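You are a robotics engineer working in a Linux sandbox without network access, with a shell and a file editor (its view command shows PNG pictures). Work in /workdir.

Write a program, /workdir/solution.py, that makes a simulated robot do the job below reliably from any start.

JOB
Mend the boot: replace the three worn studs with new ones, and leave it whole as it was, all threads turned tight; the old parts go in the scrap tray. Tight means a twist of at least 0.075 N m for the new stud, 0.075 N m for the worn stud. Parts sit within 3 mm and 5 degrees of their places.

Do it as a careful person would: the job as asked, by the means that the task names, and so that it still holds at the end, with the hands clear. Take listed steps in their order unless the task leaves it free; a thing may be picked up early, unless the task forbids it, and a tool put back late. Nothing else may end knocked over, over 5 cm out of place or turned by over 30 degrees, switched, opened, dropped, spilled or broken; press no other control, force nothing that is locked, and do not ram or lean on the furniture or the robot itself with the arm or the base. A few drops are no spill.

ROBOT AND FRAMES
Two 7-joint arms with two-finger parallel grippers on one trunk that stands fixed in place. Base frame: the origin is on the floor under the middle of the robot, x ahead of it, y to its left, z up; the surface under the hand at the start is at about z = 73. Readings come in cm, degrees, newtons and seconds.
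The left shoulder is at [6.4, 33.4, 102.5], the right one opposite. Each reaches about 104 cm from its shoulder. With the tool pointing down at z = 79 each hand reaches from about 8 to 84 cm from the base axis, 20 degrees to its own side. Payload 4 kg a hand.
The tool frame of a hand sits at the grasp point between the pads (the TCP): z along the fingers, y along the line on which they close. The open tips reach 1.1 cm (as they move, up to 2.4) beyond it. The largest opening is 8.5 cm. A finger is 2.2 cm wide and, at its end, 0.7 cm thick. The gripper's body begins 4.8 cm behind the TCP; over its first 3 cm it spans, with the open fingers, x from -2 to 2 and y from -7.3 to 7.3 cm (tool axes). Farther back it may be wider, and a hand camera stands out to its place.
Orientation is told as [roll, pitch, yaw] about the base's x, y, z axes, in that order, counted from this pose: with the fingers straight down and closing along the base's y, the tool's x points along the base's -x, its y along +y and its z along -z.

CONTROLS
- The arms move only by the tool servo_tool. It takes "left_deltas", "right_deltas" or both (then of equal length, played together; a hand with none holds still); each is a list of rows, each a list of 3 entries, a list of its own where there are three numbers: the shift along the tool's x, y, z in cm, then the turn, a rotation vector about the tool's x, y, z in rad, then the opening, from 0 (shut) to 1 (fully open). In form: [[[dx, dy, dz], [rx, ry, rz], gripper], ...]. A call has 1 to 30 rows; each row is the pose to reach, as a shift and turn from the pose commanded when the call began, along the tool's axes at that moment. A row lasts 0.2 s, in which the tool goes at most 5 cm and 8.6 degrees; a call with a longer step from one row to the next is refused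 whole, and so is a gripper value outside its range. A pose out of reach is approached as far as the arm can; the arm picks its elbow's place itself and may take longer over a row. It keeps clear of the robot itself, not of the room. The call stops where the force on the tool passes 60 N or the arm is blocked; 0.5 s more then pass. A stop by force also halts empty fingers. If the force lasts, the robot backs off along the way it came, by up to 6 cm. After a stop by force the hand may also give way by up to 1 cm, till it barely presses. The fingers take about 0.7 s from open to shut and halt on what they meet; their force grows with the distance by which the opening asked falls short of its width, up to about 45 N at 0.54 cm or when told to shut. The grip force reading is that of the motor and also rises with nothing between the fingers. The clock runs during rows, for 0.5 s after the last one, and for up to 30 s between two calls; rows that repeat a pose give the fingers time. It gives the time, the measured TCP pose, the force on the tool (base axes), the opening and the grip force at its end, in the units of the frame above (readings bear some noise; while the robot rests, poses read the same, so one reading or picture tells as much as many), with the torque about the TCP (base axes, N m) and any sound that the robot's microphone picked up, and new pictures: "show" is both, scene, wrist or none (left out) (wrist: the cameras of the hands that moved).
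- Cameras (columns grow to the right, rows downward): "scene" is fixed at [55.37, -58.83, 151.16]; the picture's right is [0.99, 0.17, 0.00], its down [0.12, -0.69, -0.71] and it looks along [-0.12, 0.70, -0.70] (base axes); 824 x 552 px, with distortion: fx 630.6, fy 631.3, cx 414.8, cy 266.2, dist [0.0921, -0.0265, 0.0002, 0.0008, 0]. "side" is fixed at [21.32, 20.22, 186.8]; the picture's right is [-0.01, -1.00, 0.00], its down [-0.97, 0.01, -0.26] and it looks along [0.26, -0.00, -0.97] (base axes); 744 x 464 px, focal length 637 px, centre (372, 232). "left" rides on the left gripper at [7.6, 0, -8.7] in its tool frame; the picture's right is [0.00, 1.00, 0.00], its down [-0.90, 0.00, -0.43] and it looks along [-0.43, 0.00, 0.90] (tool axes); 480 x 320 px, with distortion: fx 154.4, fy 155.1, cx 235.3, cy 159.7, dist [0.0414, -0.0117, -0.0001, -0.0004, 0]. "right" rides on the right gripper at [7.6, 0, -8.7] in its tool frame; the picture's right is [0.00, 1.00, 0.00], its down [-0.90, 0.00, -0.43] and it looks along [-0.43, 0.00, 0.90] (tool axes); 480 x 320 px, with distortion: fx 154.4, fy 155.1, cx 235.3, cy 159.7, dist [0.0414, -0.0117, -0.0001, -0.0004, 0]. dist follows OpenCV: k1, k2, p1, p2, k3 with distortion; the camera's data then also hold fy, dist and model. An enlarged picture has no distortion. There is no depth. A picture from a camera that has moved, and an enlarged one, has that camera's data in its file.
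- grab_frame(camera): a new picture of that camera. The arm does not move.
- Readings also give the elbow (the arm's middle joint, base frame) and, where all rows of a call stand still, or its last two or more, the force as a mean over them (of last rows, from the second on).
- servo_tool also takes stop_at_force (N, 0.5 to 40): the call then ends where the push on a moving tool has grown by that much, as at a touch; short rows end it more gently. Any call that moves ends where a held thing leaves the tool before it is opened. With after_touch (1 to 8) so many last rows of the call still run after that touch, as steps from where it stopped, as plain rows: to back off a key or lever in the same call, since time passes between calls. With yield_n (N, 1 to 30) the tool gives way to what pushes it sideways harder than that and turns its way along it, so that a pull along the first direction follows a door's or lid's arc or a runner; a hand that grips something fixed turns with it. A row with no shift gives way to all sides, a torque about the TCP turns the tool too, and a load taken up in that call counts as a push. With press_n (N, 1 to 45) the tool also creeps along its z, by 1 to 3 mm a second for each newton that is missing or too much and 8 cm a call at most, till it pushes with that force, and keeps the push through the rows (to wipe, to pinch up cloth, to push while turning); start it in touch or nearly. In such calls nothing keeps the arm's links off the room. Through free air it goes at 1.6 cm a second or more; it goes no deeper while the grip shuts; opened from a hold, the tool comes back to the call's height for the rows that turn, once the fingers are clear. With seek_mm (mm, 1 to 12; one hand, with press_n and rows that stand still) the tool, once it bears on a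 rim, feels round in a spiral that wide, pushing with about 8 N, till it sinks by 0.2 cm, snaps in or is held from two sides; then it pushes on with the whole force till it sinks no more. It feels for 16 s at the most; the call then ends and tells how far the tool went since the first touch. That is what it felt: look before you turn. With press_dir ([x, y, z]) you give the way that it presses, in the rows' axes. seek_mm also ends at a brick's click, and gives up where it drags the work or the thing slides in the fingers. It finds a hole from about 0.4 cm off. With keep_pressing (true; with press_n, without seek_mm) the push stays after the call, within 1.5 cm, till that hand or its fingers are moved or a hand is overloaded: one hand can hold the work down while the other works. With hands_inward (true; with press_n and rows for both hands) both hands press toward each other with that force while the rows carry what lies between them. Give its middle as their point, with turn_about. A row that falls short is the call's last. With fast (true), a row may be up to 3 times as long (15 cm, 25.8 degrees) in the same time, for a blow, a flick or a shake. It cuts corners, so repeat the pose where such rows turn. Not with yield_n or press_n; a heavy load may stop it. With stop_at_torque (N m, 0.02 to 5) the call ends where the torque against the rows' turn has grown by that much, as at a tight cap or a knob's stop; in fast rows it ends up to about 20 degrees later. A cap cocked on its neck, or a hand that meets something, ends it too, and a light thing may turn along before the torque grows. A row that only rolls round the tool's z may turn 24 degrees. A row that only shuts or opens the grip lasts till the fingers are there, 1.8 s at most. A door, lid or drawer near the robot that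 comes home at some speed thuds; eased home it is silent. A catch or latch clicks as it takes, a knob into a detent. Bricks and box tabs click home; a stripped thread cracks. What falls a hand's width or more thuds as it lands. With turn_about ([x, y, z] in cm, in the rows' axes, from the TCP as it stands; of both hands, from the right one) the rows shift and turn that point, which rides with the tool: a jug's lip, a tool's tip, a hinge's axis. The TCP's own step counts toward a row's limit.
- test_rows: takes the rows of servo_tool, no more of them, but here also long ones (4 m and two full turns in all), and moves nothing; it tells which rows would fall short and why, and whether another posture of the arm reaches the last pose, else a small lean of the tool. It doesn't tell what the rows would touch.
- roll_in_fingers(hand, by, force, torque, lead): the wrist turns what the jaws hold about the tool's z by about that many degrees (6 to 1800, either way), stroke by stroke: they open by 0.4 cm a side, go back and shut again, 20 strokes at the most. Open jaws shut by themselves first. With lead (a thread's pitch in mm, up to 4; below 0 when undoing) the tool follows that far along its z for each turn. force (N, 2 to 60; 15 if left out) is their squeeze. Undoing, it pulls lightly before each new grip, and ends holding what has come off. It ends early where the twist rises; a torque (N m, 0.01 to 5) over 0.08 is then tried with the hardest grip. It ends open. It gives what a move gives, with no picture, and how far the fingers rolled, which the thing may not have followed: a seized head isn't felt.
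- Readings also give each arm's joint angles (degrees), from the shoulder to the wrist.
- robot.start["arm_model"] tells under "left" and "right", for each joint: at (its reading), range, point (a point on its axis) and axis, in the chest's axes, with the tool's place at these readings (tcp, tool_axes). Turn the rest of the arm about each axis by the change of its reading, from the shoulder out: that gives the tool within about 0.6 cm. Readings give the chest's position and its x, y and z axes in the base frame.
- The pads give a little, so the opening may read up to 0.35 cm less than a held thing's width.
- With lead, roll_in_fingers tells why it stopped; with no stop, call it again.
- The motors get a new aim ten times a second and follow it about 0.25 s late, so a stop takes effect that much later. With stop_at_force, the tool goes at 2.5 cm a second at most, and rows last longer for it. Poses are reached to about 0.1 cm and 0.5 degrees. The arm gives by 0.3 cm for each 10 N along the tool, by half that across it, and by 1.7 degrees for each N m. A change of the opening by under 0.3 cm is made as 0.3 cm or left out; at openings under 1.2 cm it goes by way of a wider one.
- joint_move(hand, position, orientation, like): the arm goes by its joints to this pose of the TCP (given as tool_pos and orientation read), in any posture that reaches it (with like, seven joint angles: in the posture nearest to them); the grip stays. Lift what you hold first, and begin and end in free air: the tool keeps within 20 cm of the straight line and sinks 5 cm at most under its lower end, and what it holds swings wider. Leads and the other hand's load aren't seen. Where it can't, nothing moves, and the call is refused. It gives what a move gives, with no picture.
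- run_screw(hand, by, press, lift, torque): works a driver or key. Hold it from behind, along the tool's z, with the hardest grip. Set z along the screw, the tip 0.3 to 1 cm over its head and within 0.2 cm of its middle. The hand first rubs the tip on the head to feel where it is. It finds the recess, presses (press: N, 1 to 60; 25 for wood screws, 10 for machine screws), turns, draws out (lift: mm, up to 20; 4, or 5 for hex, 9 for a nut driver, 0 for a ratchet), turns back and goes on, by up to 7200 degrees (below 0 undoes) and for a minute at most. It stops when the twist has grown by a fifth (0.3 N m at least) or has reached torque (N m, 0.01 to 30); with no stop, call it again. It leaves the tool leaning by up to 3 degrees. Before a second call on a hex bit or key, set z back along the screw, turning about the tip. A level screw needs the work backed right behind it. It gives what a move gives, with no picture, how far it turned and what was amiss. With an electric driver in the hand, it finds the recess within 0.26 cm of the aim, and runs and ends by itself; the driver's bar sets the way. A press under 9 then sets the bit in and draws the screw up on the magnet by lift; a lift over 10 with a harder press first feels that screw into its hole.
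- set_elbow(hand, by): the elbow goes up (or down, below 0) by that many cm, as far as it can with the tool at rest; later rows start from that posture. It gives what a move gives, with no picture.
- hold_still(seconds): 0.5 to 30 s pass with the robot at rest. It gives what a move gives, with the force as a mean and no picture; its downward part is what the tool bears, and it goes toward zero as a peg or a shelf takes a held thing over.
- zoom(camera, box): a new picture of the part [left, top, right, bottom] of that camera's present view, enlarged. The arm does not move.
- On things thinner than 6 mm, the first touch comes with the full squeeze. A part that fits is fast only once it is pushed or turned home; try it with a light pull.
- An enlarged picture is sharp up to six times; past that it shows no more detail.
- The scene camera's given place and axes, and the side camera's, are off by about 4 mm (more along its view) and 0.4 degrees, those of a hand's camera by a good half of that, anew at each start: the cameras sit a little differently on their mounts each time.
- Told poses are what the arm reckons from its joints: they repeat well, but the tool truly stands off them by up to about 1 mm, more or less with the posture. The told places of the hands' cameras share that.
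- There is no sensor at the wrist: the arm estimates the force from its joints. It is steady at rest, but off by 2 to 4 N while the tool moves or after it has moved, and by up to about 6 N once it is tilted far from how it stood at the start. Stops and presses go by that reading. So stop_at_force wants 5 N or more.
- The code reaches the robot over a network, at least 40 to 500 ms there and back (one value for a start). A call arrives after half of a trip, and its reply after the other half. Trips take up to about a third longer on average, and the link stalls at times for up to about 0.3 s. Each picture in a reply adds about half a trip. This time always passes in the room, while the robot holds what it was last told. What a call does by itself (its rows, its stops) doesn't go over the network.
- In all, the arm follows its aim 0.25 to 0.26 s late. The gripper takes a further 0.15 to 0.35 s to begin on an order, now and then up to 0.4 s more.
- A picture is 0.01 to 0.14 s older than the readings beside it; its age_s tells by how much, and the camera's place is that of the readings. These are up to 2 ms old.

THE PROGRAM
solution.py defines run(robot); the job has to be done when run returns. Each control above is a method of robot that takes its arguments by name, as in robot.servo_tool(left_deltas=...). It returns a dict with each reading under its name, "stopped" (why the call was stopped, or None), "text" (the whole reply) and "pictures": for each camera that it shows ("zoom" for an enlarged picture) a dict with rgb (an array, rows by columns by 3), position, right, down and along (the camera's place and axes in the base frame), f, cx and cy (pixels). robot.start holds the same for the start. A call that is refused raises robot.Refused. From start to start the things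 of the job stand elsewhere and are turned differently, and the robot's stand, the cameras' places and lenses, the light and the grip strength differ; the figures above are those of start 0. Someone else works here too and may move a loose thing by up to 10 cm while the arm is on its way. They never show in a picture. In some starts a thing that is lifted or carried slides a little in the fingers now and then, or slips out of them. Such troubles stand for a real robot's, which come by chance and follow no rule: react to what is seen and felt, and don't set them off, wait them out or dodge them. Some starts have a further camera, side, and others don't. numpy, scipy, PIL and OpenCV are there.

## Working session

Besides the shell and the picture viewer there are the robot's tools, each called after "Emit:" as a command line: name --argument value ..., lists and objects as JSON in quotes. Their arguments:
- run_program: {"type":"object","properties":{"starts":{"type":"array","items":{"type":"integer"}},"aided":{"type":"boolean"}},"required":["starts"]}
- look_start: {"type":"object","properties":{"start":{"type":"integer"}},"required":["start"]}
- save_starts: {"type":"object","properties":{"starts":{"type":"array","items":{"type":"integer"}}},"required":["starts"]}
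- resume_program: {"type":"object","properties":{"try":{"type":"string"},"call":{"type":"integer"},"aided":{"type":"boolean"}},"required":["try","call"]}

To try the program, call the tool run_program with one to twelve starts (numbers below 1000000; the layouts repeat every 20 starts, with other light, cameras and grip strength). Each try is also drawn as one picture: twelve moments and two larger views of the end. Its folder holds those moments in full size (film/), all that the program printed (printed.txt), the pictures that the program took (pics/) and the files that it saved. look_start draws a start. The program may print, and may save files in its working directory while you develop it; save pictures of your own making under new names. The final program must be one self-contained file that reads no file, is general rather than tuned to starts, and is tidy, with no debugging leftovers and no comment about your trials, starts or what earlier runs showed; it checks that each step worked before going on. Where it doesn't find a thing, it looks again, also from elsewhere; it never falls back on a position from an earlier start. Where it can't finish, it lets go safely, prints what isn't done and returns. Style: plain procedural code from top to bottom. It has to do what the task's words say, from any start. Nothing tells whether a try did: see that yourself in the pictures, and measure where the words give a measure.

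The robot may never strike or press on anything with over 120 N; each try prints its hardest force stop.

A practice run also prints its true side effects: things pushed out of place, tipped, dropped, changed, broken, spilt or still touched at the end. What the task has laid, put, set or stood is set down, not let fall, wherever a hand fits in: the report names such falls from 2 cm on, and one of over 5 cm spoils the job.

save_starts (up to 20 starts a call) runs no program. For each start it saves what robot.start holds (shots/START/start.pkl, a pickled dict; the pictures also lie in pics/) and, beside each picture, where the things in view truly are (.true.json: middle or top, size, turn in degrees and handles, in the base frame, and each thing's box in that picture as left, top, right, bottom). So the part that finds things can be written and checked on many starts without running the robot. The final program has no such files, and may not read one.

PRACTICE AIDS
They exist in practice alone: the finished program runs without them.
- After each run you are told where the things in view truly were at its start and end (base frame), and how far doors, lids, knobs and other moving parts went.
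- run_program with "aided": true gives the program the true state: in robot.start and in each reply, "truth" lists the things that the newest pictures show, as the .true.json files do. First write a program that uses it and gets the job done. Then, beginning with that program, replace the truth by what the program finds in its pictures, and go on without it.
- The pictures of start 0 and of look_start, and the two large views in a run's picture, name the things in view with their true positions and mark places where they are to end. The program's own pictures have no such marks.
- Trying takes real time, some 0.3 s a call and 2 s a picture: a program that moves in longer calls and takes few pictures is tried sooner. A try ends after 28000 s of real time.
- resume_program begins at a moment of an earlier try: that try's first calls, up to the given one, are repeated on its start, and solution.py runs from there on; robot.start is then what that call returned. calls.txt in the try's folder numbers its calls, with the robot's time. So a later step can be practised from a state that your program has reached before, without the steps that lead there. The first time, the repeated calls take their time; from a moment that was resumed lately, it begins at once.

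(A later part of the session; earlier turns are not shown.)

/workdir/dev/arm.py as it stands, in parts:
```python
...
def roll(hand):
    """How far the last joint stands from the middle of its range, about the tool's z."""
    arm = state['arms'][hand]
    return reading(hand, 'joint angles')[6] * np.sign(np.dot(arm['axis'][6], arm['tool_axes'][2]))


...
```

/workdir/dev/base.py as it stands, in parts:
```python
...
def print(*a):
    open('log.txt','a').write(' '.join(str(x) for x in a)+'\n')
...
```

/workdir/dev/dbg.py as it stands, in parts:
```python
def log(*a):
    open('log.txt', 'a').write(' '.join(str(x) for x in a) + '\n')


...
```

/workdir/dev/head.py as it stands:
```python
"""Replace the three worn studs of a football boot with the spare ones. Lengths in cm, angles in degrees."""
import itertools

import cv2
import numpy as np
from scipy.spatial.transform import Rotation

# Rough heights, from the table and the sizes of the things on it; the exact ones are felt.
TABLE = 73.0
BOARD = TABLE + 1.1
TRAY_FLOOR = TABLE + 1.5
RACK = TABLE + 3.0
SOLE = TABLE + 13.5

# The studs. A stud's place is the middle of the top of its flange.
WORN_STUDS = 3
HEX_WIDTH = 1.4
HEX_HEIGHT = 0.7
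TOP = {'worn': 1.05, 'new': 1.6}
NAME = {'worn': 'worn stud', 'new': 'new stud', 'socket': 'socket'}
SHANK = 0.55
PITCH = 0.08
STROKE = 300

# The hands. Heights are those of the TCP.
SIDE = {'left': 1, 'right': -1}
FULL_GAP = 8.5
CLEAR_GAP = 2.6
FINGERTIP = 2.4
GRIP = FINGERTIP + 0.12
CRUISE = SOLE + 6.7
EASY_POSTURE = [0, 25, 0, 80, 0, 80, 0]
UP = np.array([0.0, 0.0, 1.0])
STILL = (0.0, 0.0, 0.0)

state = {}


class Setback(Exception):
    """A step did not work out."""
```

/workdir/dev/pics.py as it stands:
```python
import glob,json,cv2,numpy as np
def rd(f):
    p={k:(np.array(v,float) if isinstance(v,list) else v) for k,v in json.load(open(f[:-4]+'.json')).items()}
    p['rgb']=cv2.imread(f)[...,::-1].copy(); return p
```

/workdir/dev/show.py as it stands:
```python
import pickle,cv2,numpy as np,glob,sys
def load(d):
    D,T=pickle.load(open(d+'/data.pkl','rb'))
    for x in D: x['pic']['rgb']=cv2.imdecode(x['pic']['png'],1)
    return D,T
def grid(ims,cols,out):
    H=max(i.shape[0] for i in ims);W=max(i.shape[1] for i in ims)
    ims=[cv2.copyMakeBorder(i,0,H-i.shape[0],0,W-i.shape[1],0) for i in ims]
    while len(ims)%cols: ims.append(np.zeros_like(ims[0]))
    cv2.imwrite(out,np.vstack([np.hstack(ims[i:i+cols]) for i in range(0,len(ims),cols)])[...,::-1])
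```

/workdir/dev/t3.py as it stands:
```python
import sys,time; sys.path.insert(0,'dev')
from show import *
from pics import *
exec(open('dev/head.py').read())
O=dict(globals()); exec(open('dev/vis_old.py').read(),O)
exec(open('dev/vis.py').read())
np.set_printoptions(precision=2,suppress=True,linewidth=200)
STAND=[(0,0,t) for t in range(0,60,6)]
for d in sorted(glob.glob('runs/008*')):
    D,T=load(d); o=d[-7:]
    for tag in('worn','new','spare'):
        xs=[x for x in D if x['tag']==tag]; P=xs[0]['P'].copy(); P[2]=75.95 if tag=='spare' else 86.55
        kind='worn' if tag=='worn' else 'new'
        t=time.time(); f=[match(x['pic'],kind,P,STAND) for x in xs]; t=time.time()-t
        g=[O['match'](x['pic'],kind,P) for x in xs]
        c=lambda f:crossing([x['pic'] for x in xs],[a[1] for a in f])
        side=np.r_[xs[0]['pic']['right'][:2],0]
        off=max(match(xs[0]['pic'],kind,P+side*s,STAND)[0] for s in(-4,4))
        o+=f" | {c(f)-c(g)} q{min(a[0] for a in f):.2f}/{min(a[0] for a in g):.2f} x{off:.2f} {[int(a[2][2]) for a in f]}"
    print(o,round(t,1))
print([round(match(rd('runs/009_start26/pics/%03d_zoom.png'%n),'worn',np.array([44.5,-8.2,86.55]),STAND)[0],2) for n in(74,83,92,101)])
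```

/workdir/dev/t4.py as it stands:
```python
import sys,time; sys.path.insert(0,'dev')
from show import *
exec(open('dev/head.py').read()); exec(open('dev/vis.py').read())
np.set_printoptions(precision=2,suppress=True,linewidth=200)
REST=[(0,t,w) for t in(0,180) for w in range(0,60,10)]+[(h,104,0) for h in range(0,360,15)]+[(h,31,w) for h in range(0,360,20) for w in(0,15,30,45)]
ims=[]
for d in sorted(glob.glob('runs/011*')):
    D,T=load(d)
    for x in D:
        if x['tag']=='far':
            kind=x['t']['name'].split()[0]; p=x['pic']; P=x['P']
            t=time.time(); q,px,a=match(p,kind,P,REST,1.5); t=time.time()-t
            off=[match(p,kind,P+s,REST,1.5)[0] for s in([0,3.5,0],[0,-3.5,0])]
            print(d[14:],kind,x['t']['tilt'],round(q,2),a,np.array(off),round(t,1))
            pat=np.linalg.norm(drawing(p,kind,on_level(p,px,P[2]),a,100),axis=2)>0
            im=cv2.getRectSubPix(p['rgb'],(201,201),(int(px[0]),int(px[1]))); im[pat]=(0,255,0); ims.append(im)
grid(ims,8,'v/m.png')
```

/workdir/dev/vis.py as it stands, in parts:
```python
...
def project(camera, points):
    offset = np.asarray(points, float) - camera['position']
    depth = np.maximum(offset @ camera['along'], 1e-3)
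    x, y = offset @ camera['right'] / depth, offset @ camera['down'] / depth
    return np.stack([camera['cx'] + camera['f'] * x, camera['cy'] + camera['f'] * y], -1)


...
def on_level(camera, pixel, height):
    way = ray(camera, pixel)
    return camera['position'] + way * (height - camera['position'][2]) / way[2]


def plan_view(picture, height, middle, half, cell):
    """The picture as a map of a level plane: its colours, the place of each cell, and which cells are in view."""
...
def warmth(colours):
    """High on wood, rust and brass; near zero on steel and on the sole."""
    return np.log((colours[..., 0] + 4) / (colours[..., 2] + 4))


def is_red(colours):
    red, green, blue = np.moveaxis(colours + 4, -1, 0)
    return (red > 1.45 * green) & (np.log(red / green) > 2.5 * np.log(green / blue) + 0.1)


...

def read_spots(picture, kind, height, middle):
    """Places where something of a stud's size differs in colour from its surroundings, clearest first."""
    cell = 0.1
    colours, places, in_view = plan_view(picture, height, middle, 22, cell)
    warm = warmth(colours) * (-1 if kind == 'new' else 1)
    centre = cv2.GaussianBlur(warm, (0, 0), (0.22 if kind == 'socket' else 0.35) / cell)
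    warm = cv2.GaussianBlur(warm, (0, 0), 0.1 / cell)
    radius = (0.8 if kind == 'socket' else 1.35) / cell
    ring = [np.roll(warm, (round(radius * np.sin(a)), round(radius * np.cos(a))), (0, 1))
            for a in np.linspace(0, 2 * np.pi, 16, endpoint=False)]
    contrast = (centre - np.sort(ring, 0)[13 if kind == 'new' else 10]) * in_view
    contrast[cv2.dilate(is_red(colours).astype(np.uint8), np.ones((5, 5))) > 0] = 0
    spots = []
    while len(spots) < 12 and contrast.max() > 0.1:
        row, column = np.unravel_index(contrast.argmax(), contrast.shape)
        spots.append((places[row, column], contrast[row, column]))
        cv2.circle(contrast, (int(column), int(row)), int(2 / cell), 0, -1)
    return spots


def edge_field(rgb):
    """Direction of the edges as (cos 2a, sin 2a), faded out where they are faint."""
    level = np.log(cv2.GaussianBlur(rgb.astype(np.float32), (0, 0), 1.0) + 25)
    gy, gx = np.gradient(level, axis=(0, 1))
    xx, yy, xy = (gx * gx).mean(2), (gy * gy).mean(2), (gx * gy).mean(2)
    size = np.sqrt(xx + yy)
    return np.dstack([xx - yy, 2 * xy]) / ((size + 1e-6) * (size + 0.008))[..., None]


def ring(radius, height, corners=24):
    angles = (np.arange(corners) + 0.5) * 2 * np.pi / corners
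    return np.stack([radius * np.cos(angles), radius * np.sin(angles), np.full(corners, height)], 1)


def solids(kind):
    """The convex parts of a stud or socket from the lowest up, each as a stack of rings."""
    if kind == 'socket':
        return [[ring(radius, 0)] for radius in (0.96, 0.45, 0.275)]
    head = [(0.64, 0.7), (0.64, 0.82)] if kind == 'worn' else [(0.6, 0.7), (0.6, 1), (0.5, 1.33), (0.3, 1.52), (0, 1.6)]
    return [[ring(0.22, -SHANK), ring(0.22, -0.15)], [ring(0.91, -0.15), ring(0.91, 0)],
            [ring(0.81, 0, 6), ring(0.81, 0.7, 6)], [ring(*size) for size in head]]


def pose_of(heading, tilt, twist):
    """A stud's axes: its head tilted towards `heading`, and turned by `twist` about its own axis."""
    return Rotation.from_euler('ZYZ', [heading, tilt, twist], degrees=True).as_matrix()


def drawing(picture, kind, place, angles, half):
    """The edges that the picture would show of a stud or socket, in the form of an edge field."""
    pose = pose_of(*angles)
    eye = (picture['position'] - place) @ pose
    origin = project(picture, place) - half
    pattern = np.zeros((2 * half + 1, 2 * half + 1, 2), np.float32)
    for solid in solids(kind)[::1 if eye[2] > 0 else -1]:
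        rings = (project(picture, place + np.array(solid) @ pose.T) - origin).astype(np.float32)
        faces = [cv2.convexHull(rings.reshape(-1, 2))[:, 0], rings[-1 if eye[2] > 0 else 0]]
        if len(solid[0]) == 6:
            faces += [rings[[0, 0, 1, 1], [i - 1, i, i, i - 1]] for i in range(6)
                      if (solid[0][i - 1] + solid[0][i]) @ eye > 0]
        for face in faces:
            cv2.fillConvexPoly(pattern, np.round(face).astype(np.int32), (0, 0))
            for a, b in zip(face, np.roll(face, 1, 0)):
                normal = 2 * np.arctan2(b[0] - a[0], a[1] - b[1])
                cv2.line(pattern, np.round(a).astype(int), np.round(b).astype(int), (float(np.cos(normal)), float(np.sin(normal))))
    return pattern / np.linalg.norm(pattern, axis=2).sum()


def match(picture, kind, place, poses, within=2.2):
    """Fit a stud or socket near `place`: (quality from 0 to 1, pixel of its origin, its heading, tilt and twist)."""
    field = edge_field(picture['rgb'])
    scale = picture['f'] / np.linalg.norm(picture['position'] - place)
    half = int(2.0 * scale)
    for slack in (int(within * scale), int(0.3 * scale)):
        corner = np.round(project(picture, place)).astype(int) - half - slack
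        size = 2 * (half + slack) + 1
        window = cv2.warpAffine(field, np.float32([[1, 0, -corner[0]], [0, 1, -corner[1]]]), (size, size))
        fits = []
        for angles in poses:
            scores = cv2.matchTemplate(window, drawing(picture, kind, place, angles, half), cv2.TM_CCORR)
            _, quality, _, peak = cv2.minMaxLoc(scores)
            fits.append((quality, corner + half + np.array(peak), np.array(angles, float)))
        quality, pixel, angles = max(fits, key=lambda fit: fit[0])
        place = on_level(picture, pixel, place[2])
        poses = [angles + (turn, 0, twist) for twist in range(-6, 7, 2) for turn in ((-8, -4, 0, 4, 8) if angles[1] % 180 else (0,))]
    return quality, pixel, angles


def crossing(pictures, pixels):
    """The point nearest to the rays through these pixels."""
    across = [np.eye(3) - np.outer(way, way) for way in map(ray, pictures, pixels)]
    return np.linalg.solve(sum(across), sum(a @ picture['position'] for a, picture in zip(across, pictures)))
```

```bash
cd /workdir; python3 - <<'E'
v=open('dev/vis.py').read()
old=v[v.index('    head = [(0.64'):v.index('def pose_of')]
new='''    head = {'worn': [(0.64, 0.72), (0.64, 0.82)], 'new': [(0.61, 0.72), (0.59, 1.03), (0.5, 1.33), (0.25, 1.52), (0, 1.59)]}
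    return [[ring(0.19, -0.62), ring(0.19, -0.2)], [ring(0.89, -0.2), ring(0.89, 0)],
            [ring(0.82, 0, 6), ring(0.82, 0.72, 6)], [ring(*size) for size in head[kind]]]


'''
v=v.replace(old,new)
v=v.replace("    return pattern / np.linalg.norm(pattern, axis=2).sum()","    return pattern")
old=v[v.index('def match'):v.index('def crossing')]
new='''def match(picture, kind, place, poses, within=2.2):
    """Fit a stud or socket near `place`: (quality from 0 to 1, pixel of its origin, its heading, tilt and twist)."""
    field = edge_field(picture['rgb'])
    scale = picture['f'] / np.linalg.norm(picture['position'] - place)
    half = int(2.0 * scale)

    def ranked(edges, middle, slack, trials):
        corner = np.round(project(picture, middle)).astype(int) - half - slack
        size = 2 * (half + slack) + 1
        window = cv2.warpAffine(edges, np.float32([[1, 0, -corner[0]], [0, 1, -corner[1]]]), (size, size))
        fits = []
        for angles in trials:
            pattern = drawing(picture, kind, middle, angles, half)
            length = np.count_nonzero(pattern.any(2))
            _, total, _, peak = cv2.minMaxLoc(cv2.matchTemplate(window, pattern, cv2.TM_CCORR))
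            fits.append((total / length ** 0.6, total / length, corner + half + np.array(peak), np.array(angles, float)))
        return sorted(fits, key=lambda fit: -fit[0])

    fine = []
    for _, _, pixel, angles in ranked(cv2.GaussianBlur(field, (0, 0), 0.03 * scale), place, int(within * scale), poses)[:3]:
        turns = range(-8, 9, 2) if angles[1] % 180 else [0]
        nearby = [angles + (turn, 0, twist) for turn in turns for twist in (-6, -3, 0, 3, 6)]
        fine += ranked(field, on_level(picture, pixel, place[2]), int(0.3 * scale), nearby)
    return max(fine, key=lambda fit: fit[0])[1:]


'''
open('dev/vis.py','w').write(v.replace(old,new))
E
sed -i 's/(h,104,0) for h in range(0,360,15)/(h,104,0) for h in range(0,360,10)/; s/; P=x\[.P.\]$/; P=x["P"].copy(); P[2]-=.4*np.cos(np.radians(x["t"]["tilt"]))/' dev/t4.py; python3 dev/t4.py; python3 dev/t3.py | tail -4
```

```text
0 new 33 0.68 [276.  31.  18.] [0.12 0.31] 3.1
0 new 180 0.83 [  0. 180.   7.] [0.12 0.21] 1.1
0 worn 31 0.52 [148.  31.  27.] [0.18 0.15] 3.1
1 new 104 0.37 [280.  31.  12.] [0.16 0.36] 2.4
1 new 0 0.71 [0. 0. 0.] [0.2  0.19] 1.2
1 new 108 0.51 [264. 104.  -3.] [0.14 0.29] 3.1
1 worn 180 0.87 [  0. 180.  -3.] [0.27 0.26] 0.8
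15 new 104 0.6 [150. 104.   3.] [0.25 0.22] 1.4
15 new 31 0.79 [16. 31. 21.] [0.2  0.17] 1.6
17 new 35 0.59 [254.  31.  45.] [0.54 0.36] 2.7
19 new 99 0.47 [ 80. 104.  -3.] [0.17 0.32] 2.6
19 new 104 0.53 [198. 104.   0.] [0.2  0.19] 1.6
19 worn 96 0.43 [100.  31.  21.] [0.28 0.2 ] 1.6
3 new 104 0.42 [ 0. 31. 51.] [0.15 0.08] 1.6
3 new 104 0.41 [160.  31.  42.] [0.15 0.18] 1.6
3 new 104 0.63 [260. 104.   0.] [0.19 0.26] 2.1
6 new 104 0.54 [172. 104.   0.] [0.17 0.2 ] 1.4
6 new 31 0.82 [16. 31. 42.] [0.17 0.14] 2.7
6 worn 31 0.71 [136.  31.  -3.] [0.19 0.42] 1.5
9 new 31 0.65 [60. 31.  9.] [0.24 0.25] 1.2
9 worn 104 0.48 [ 0.  0. 36.] [0.21 0.43] 1.0
9 new 104 0.49 [170. 104.   3.] [0.23 0.27] 1.3
_start6 | [-0.01  0.    0.02] q0.73/0.80 x0.15 [0, 60] | [ 0.   -0.01 -0.  ] q0.73/0.78 x0.21 [0, 0] | [-0.01 -0.   -0.  ] q0.75/0.82 x0.23 [0, 60] 0.5
_start7 | [ 0.01 -0.   -0.  ] q0.69/0.81 x0.24 [0, 60] | [-0.01 -0.01  0.02] q0.74/0.88 x0.59 [0, 60] | [0. 0. 0.] q0.77/0.84 x0.16 [0, 60] 0.6
_start8 | [0. 0. 0.] q0.77/0.87 x0.17 [0, 60] | [-0.01  0.01  0.  ] q0.75/0.86 x0.29 [0, 3] | [-0.02 -0.01  0.03] q0.74/0.81 x0.25 [60, -3] 0.6
[np.float64(0.61), np.float64(0.59), np.float64(0.57), np.float64(0.59)]
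```

View /workdir/v/m.png

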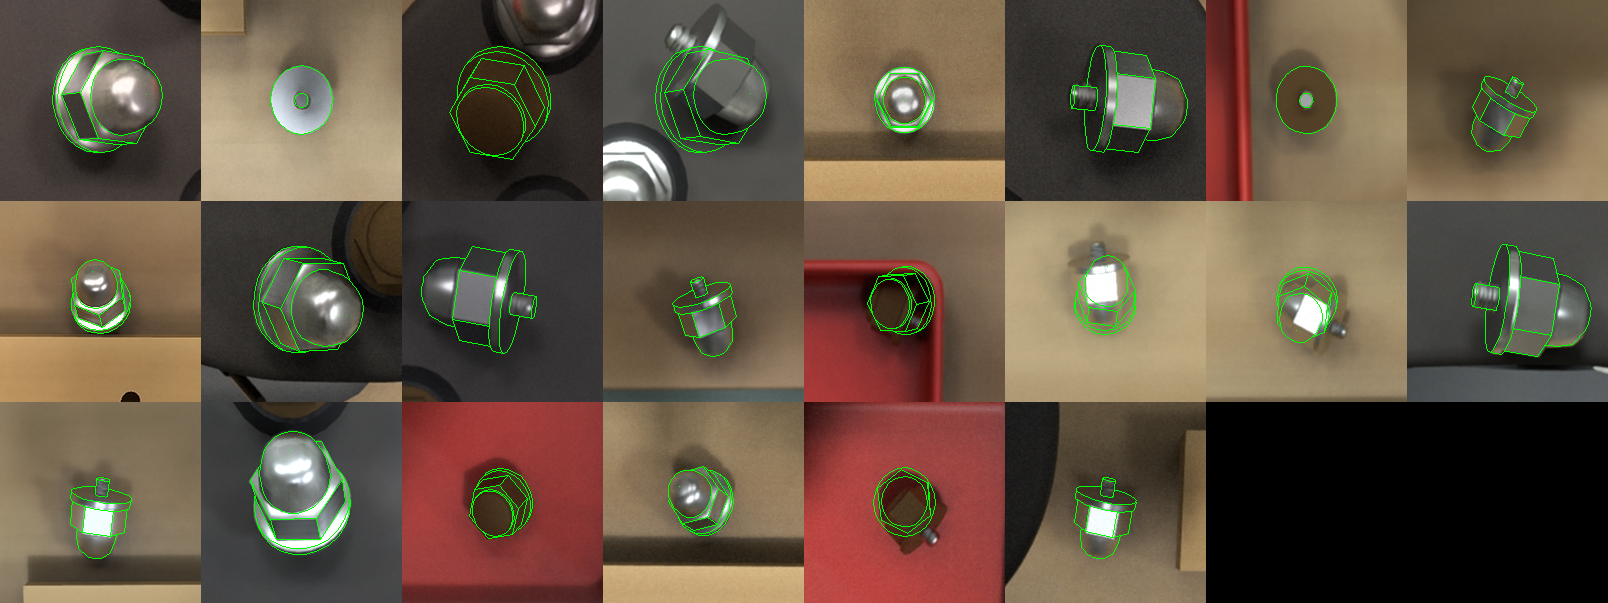

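```bash
cd /workdir; python3 - <<'E'
v=open('dev/vis.py').read()
old=v[v.index('    fine = []\n'):v.index('def crossing')]
new='''    rough, fine = ranked(cv2.GaussianBlur(field, (0, 0), 0.03 * scale), place, int(within * scale), poses), []
    for tilt in {angles[1] for angles in poses}:
        for _, _, pixel, angles in [fit for fit in rough if fit[3][1] == tilt][:2]:
            turns = range(-8, 9, 2) if tilt % 180 else [0]
            nearby = [angles + (turn, 0, twist) for turn in turns for twist in (-4, -2, 0, 2, 4)]
            fine += ranked(field, on_level(picture, pixel, place[2]), int(0.3 * scale), nearby)
    return max(fine, key=lambda fit: fit[0])[1:]


'''
v=v.replace(old,new)
old=v[v.index('def read_spots'):v.index('def edge_field')]
new='''def around(level, radius, share):
    """For each cell, the value that this share of the cells on a circle about it stay under."""
    circle = [np.roll(level, (round(radius * np.sin(angle)), round(radius * np.cos(angle))), (0, 1))
              for angle in np.linspace(0, 2 * np.pi, 16, endpoint=False)]
    return np.sort(circle, 0)[int(16 * share)]


def read_spots(picture, kind, height, middle):
    """Places on a level where something stands out as a worn stud, a new one, a socket or any small thing would.

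    Gives (place, contrast) pairs, the clearest first.
    """
    cell = 0.1
    colours, places, in_view = plan_view(picture, height, middle, 22, cell)
    if kind == 'any':
        ground = cv2.medianBlur(colours.astype(np.uint8), 45)
        level = np.linalg.norm(np.log((colours + 20) / (ground + 20.0)), axis=2)
        level = cv2.GaussianBlur(np.minimum(level, 0.7), (0, 0), 0.45 / cell)
        contrast = level - around(level, 2 / cell, 0.6)
    else:
        level = cv2.GaussianBlur(warmth(colours), (0, 0), 0.1 / cell)
        if kind == 'worn':
            contrast = around(level, 0.6 / cell, 0.2) - around(level, 1.35 / cell, 0.65)
        elif kind == 'socket':
            contrast = around(level, 0.35 / cell, 0.3) - around(level, 0.8 / cell, 0.65)
        else:
            contrast = around(level, 1.35 / cell, 0.15) - cv2.GaussianBlur(level, (0, 0), 0.33 / cell)
        contrast[cv2.dilate(is_red(colours).astype(np.uint8), np.ones((5, 5))) > 0] = 0
    contrast = cv2.GaussianBlur(contrast * in_view, (0, 0), 1.0)
    spots = []
    while len(spots) < 16 and contrast.max() > 0.08:
        row, column = np.unravel_index(contrast.argmax(), contrast.shape)
        spots.append((places[row, column], contrast[row, column]))
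        cv2.circle(contrast, (int(column), int(row)), int(1.6 / cell), 0, -1)
    return spots


'''
open('dev/vis.py','w').write(v.replace(old,new))
E
python3 dev/t4.py | cut -c1-45 | paste - - ; cat > dev/t6.py <<'E'
import sys,time; sys.path.insert(0,'dev')
from show import *
exec(open('dev/head.py').read()); exec(open('dev/vis.py').read())
np.set_printoptions(precision=2,suppress=True,linewidth=200)
for d in sorted(glob.glob('runs/011*')):
    D,T=load(d)
    b=np.array([t['centre'] for t in T if t['name']=='football boot'][0])
    for x in D:
        if x['tag']=='far':
            P=x['P']; o=''
            z=SOLE if P[2]>80 else BOARD+.8
            for y in D:
                if y['tag']=='aftertile':
                    u=project(y['pic'],P)
                    if not(15<u[0]<465 and 15<u[1]<305) or np.hypot(*(y['pic']['position']-P)[:2])>24: continue
                    sp=read_spots(y['pic'],'any',z,y['pic']['position'])
                    r=[(i,c) for i,(p,c) in enumerate(sp) if np.hypot(*(p-P)[:2])<1.5]
                    o+=' %d/%d:%.2f'%(r[0][0],len(sp),r[0][1]) if r else ' -'
            print(d[14:],x['t']['name'],(P-b*[1,1,0]),o)
E
python3 dev/t6.py
```

```text
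0 new 33 0.68 [276.  31.  17.] [0.16 0.31] 3.	0 new 180 0.82 [  0. 180.   8.] [0.12 0.21] 2
0 worn 31 0.52 [148.  31.  28.] [0.18 0.15] 3	1 new 104 0.61 [234. 104.   2.] [0.16 0.36] 3
1 new 0 0.71 [0. 0. 0.] [0.19 0.18] 2.4	1 new 108 0.51 [264. 104.  -2.] [0.14 0.29] 3
1 worn 180 0.87 [  0. 180.  -4.] [0.27 0.26] 	15 new 104 0.59 [150. 104.   4.] [0.25 0.21] 
15 new 31 0.78 [16. 31. 19.] [0.2  0.17] 1.7	17 new 35 0.59 [254.  31.  45.] [0.47 0.36] 3
19 new 99 0.47 [ 80. 104.  -2.] [0.17 0.32] 3	19 new 104 0.54 [198. 104.   2.] [0.21 0.19] 
19 worn 96 0.43 [104.  31.  13.] [0.28 0.2 ] 	3 new 104 0.5 [186. 104.   2.] [0.14 0.1 ] 2.
3 new 104 0.49 [ 64. 104.   2.] [0.15 0.18] 2	3 new 104 0.63 [260. 104.   0.] [0.19 0.26] 4
6 new 104 0.55 [172. 104.   0.] [0.17 0.2 ] 2	6 new 31 0.83 [16. 31. 43.] [0.16 0.13] 3.8
6 worn 31 0.7 [136.  31.  -4.] [0.19 0.42] 2.	9 new 31 0.65 [58. 31. 13.] [0.23 0.25] 2.2
9 worn 104 0.54 [ 46. 104.   2.] [0.2  0.44] 	9 new 104 0.49 [170. 104.   2.] [0.23 0.28] 2
0 new stud [-0.4 -6.2 86.9]  3/16:0.44 5/16:0.31 11/16:0.32
0 new stud [ -5.  -35.4  75.2]  0/16:0.41 2/16:0.42
0 worn stud [ 0.5 11.3 86.7]  11/16:0.24 - - -
1 new stud [-0.8 -4.6 86.7]  2/16:0.45 2/16:0.43 5/16:0.42
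1 new stud [  2.  -22.6  75.2]  3/16:0.33 7/16:0.35 3/16:0.40 -
1 new stud [  0.1 -11.8  86.3]  4/16:0.41 4/16:0.41 7/16:0.31 11/16:0.31
1 worn stud [ 0.1 17.7 74.9]  - - 8/16:0.34 12/16:0.34
15 new stud [-13.  -10.6  74.9]  2/16:0.40 4/16:0.38 12/16:0.26 -
15 new stud [  1.6 -24.6  75.1]  3/16:0.38 13/16:0.33
17 new stud [-3.6 -7.2 86.8]  8/16:0.32 12/16:0.25 -
19 new stud [ -0.1 -10.2  86.4]  10/16:0.25 - 4/16:0.38 8/16:0.38
19 new stud [-14.4  -6.5  74.9]  10/16:0.28 12/16:0.28 - -
19 worn stud [ 3.2 20.8 75.4]  4/16:0.41 6/16:0.42 0/16:0.50
3 new stud [ 11.1 -18.3  74.9]  3/16:0.42 1/16:0.46
3 new stud [  3.3 -21.6  74.9]  4/16:0.39 5/16:0.40 4/16:0.42 6/16:0.43
3 new stud [-2.   2.9 86.7]  2/16:0.41 6/16:0.42 9/16:0.33
6 new stud [  2.2 -19.4  74.9]  2/16:0.40 3/16:0.42 3/16:0.39 3/16:0.40
6 new stud [ 0.8 -2.3 86.9]  - 5/16:0.36 10/16:0.34
6 worn stud [-2.  23.6 75.3]  - - 0/16:0.53
9 new stud [  2.  -26.9  75.1]  11/16:0.37
9 worn stud [ 0.8 23.  75.3]  - - 0/16:0.53
9 new stud [ -2.  -14.9  74.9]  1/16:0.47 3/16:0.47 - -
```

```bash
cd /workdir; cat > dev/t7.py <<'E'
import sys,time; sys.path.insert(0,'dev')
from show import *
exec(open('dev/head.py').read()); exec(open('dev/vis.py').read())
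ims=[]
for s,i in((19,2),(19,5),(0,8),(1,8),(15,2),(6,5)):
    D,T=load('runs/011_start%d'%s)
    p=[x['pic'] for x in D if x['tag']=='aftertile'][i]
    im=p['rgb'].copy()
    for k,(q,c) in enumerate(read_spots(p,'any',BOARD+.8,p['position'])):
        u=project(p,q).astype(int); cv2.circle(im,u,12,(0,255,0),1); cv2.putText(im,'%d'%(c*100),u+(12,0),0,.35,(0,255,255),1)
    ims.append(im)
grid(ims,3,'v/m.png')
E
python3 dev/t7.py
```

```text
(no output)
```

View /workdir/v/m.png

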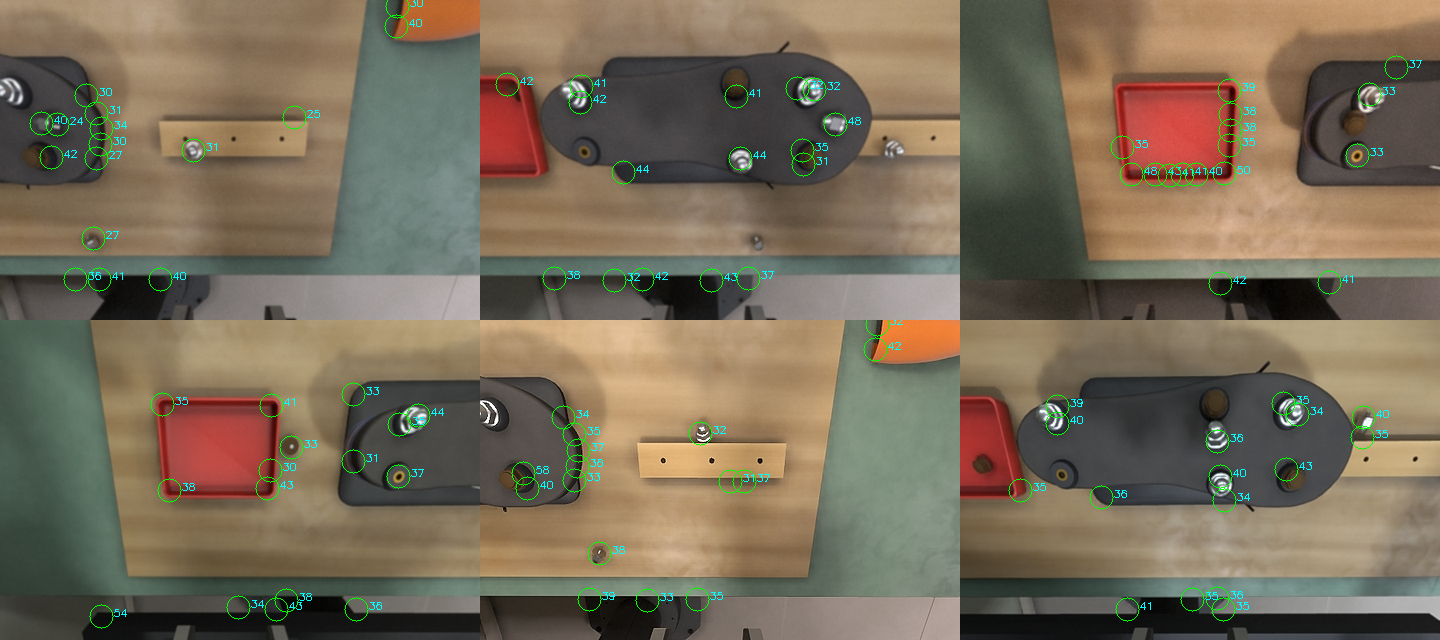

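```bash
cd /workdir; python3 - <<'E'
v=open('dev/vis.py').read()
old=v[v.index('def around'):v.index('def read_spots')]
new='''def circle_of(level, radius, count=16):
    """For each cell, the values on a circle about it."""
    return np.array([np.roll(level, (round(radius * np.sin(angle)), round(radius * np.cos(angle))), (0, 1))
                     for angle in np.linspace(0, 2 * np.pi, count, endpoint=False)])


def around(level, radius, share):
    """For each cell, the value that this share of a circle about it stays under."""
    return np.sort(circle_of(level, radius), 0)[int(16 * share)]


'''
v=v.replace(old,new)
old=v[v.index("        ground = cv2.medianBlur"):v.index("    else:\n        level = cv2.Gauss")]
new='''        level = np.log(colours + 20)
        oddness = np.linalg.norm(circle_of(level, 2.2 / cell, 32) - level, axis=3).min(0)
        contrast = 3 * cv2.GaussianBlur(np.minimum(oddness, 0.3), (0, 0), 0.45 / cell)
'''
v=v.replace(old,new)
open('dev/vis.py','w').write(v)
E
python3 dev/t6.py;python3 dev/t7.py
```

```text
0 new stud [-0.4 -6.2 86.9]  1/16:0.72 4/16:0.43 7/16:0.44
0 new stud [ -5.  -35.4  75.2]  0/16:0.81 1/16:0.81
0 worn stud [ 0.5 11.3 86.7]  1/16:0.66 3/16:0.67 0/16:0.78 0/16:0.78
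1 new stud [-0.8 -4.6 86.7]  1/16:0.69 6/16:0.43 -
1 new stud [  2.  -22.6  75.2]  2/16:0.68 2/16:0.68 3/16:0.72 3/16:0.77
1 new stud [  0.1 -11.8  86.3]  2/16:0.66 1/16:0.66 3/16:0.65 5/16:0.65
1 worn stud [ 0.1 17.7 74.9]  - - 0/16:0.81 0/16:0.80
15 new stud [-13.  -10.6  74.9]  1/16:0.76 1/16:0.76 5/16:0.53 8/16:0.55
15 new stud [  1.6 -24.6  75.1]  2/16:0.55 2/16:0.58
17 new stud [-3.6 -7.2 86.8]  1/16:0.72 4/16:0.59 6/16:0.59
19 new stud [ -0.1 -10.2  86.4]  9/16:0.37 8/16:0.36 4/16:0.55 5/16:0.55
19 new stud [-14.4  -6.5  74.9]  2/16:0.60 3/16:0.63 7/16:0.48 10/16:0.52
19 worn stud [ 3.2 20.8 75.4]  1/16:0.71 5/16:0.72 0/16:0.78
3 new stud [ 11.1 -18.3  74.9]  1/16:0.74 1/16:0.81
3 new stud [  3.3 -21.6  74.9]  2/16:0.57 1/16:0.58 4/16:0.69 6/16:0.69
3 new stud [-2.   2.9 86.7]  2/16:0.63 6/16:0.63 3/16:0.45
6 new stud [  2.2 -19.4  74.9]  1/16:0.63 1/16:0.64 5/16:0.65 6/16:0.64
6 new stud [ 0.8 -2.3 86.9]  - 4/16:0.60 8/16:0.60
6 worn stud [-2.  23.6 75.3]  - - 0/16:0.80
9 new stud [  2.  -26.9  75.1]  3/16:0.58
9 worn stud [ 0.8 23.  75.3]  - - 0/16:0.81
9 new stud [ -2.  -14.9  74.9]  0/16:0.77 0/16:0.78 - -
```

View /workdir/v/m.png

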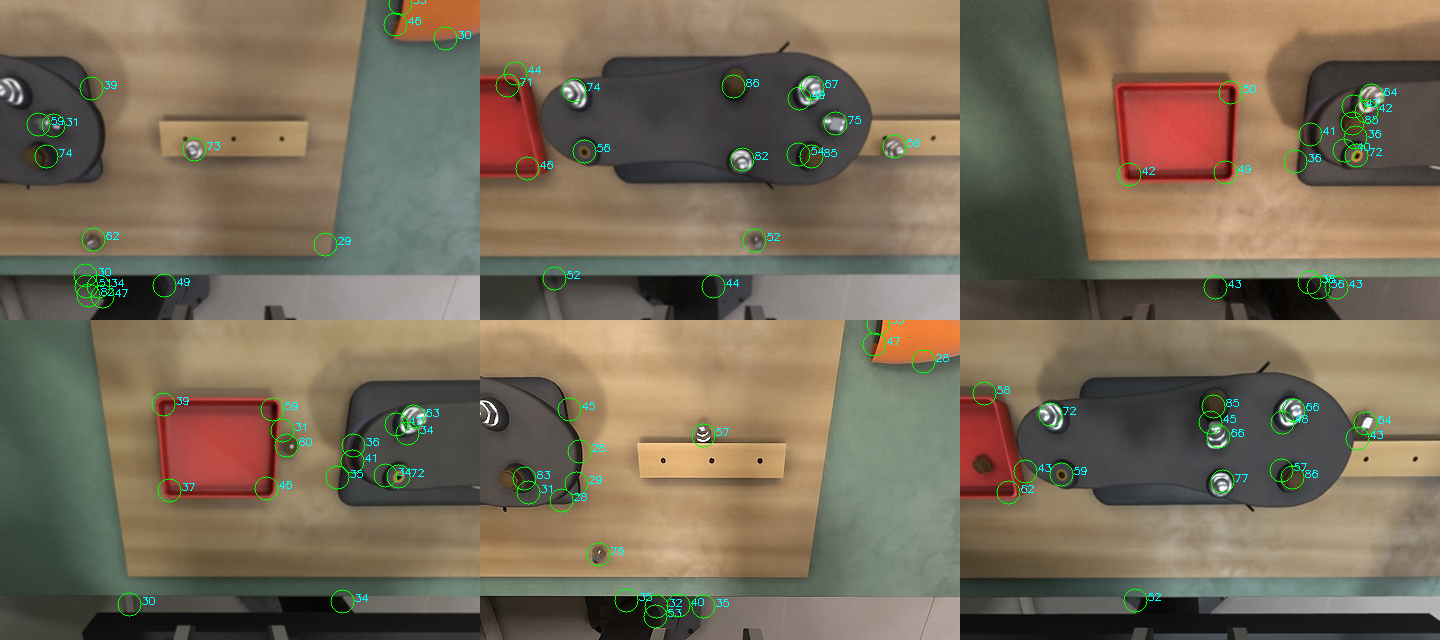

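```bash
cd /workdir
cat > dev/t8.py <<'E'
import sys,time,re,json; sys.path.insert(0,'dev')
from pics import *
exec(open('dev/head.py').read()); exec(open('dev/vis.py').read())
np.set_printoptions(precision=2,suppress=True,linewidth=200)
for d in sorted(glob.glob('runs/010*'))+['runs/009_start26','runs/009_start3']:
    s=int(d.split('start')[1])%20
    T=[]
    for f in glob.glob('shots/%d/pics/*.true.json'%s): T+=json.load(open(f))['things']
    b=np.array([t['centre'] for t in T if t['name']=='football boot'][0])
    S=[b[:2]+o for o in([-2.1,10.4],[2.8,-2.2],[-2.6,-8.8])]; R=[b[:2]+[-1.5,o] for o in(-20,-25.5,-31)]
    rows={'worn':[],'socket':[],'new':[]}; false={k:0 for k in rows}
    for f in sorted(glob.glob(d+'/pics/*zoom.json'),key=lambda f:int(f.split('/')[-1].split('_')[0])):
        fl=json.load(open(f))['f']
        if not 235<fl<300: continue
        p=rd(f[:-5]+'.png')
        for k,z in((('worn',87),('socket',86.5)) if fl<265 else (('new',76.5),)):
            sp=read_spots(p,k,z,p['position']); Q=S if k!='new' else R
            rows[k].append(','.join('%d'%(100*max([c for q,c in sp if np.hypot(*(q[:2]-P))<1.2]+[0])) for P in Q))
            false[k]=max([false[k]]+[c for q,c in sp if min(np.hypot(*(q[:2]-P)) for P in Q)>1.2 and np.hypot(*(q[:2]-Q[1]))<13])
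    print(d[9:],' | '.join(k[0]+' '+' '.join(v[:5])+' F%d'%(100*false[k]) for k,v in rows.items()))
E
python3 dev/t8.py
```

```text
start12 w 35,54,56 0,54,55 0,0,55 0,0,0 0,0,0 F0 | s 0,11,10 53,9,8 53,65,0 54,66,60 0,65,61 F8 | n 42,46,39 41,41,0 42,0,0 F0
start13 w 35,52,56 0,51,55 0,0,57 0,0,0 0,0,0 F0 | s 0,10,9 54,10,8 55,70,9 54,71,65 0,69,68 F9 | n 40,39,35 40,41,0 40,0,0 F0
start14 w 44,59,62 0,54,54 0,0,56 0,0,0 0,0,0 F0 | s 0,11,9 54,9,8 56,73,0 58,70,64 59,0,66 F12 | n 40,40,35 0,40,35 0,39,0 F0
start15 w 36,53,55 0,53,55 0,0,55 0,0,0 0,0,0 F0 | s 0,10,0 55,9,8 53,70,0 53,70,64 0,61,56 F11 | n 39,43,37 39,43,0 39,0,0 F0
start16 w 26,50,53 0,51,53 0,0,55 0,0,54 0,0,55 F0 | s 0,10,9 51,12,12 52,74,9 51,69,10 53,71,9 F0 | n  F0
start17 w 27,51,54 0,51,54 0,0,53 0,0,0 0,0,0 F0 | s 0,12,8 54,13,9 52,67,8 49,67,60 0,73,65 F9 | n 41,40,36 39,43,0 40,0,0 F0
start18 w 36,57,57 0,58,58 0,0,57 0,0,0 0,0,0 F8 | s 0,0,0 57,0,0 60,76,0 58,76,65 67,0,66 F0 | n 43,42,34 43,42,0 44,0,0 F0
start19 w 43,52,56 0,51,55 0,0,55 0,0,0 0,0,0 F0 | s 0,10,8 55,9,8 56,72,8 57,71,65 0,73,66 F10 | n 41,40,36 41,0,36 41,0,0 F0
start21 w 41,61,58 0,60,59 0,0,57 0,0,0 0,0,0 F0 | s 0,0,0 58,8,0 57,70,0 56,71,66 0,67,61 F0 | n 40,39,33 40,37,0 41,0,0 F0
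start22 w 40,57,58 0,56,58 0,0,57 0,0,0 0,0,0 F0 | s 0,0,0 56,0,0 55,65,0 58,64,59 0,71,64 F0 | n 45,45,38 40,40,0 41,0,0 F0
start24 w 31,57,56 0,55,55 0,0,55 0,0,0 0,0,0 F0 | s 0,8,0 54,9,0 52,64,8 52,63,56 0,63,60 F0 | n 38,38,33 0,37,34 0,39,36 0,40,0 F0
start28 w 33,57,57 0,55,56 0,0,57 0,0,0 0,0,0 F0 | s 0,0,0 56,0,0 56,71,0 57,71,62 0,67,65 F8 | n 37,38,36 36,37,0 37,0,0 F0
start26 w 43,59,58 0,59,58 0,56,58 0,58,58 0,60,58 F0 | s 0,8,0 55,8,0 54,8,0 55,8,0 56,0,0 F9 | n  F0
start3 w 34,52,54 0,51,54 F0 | s 0,9,9 53,11,0 F9 | n  F0
```

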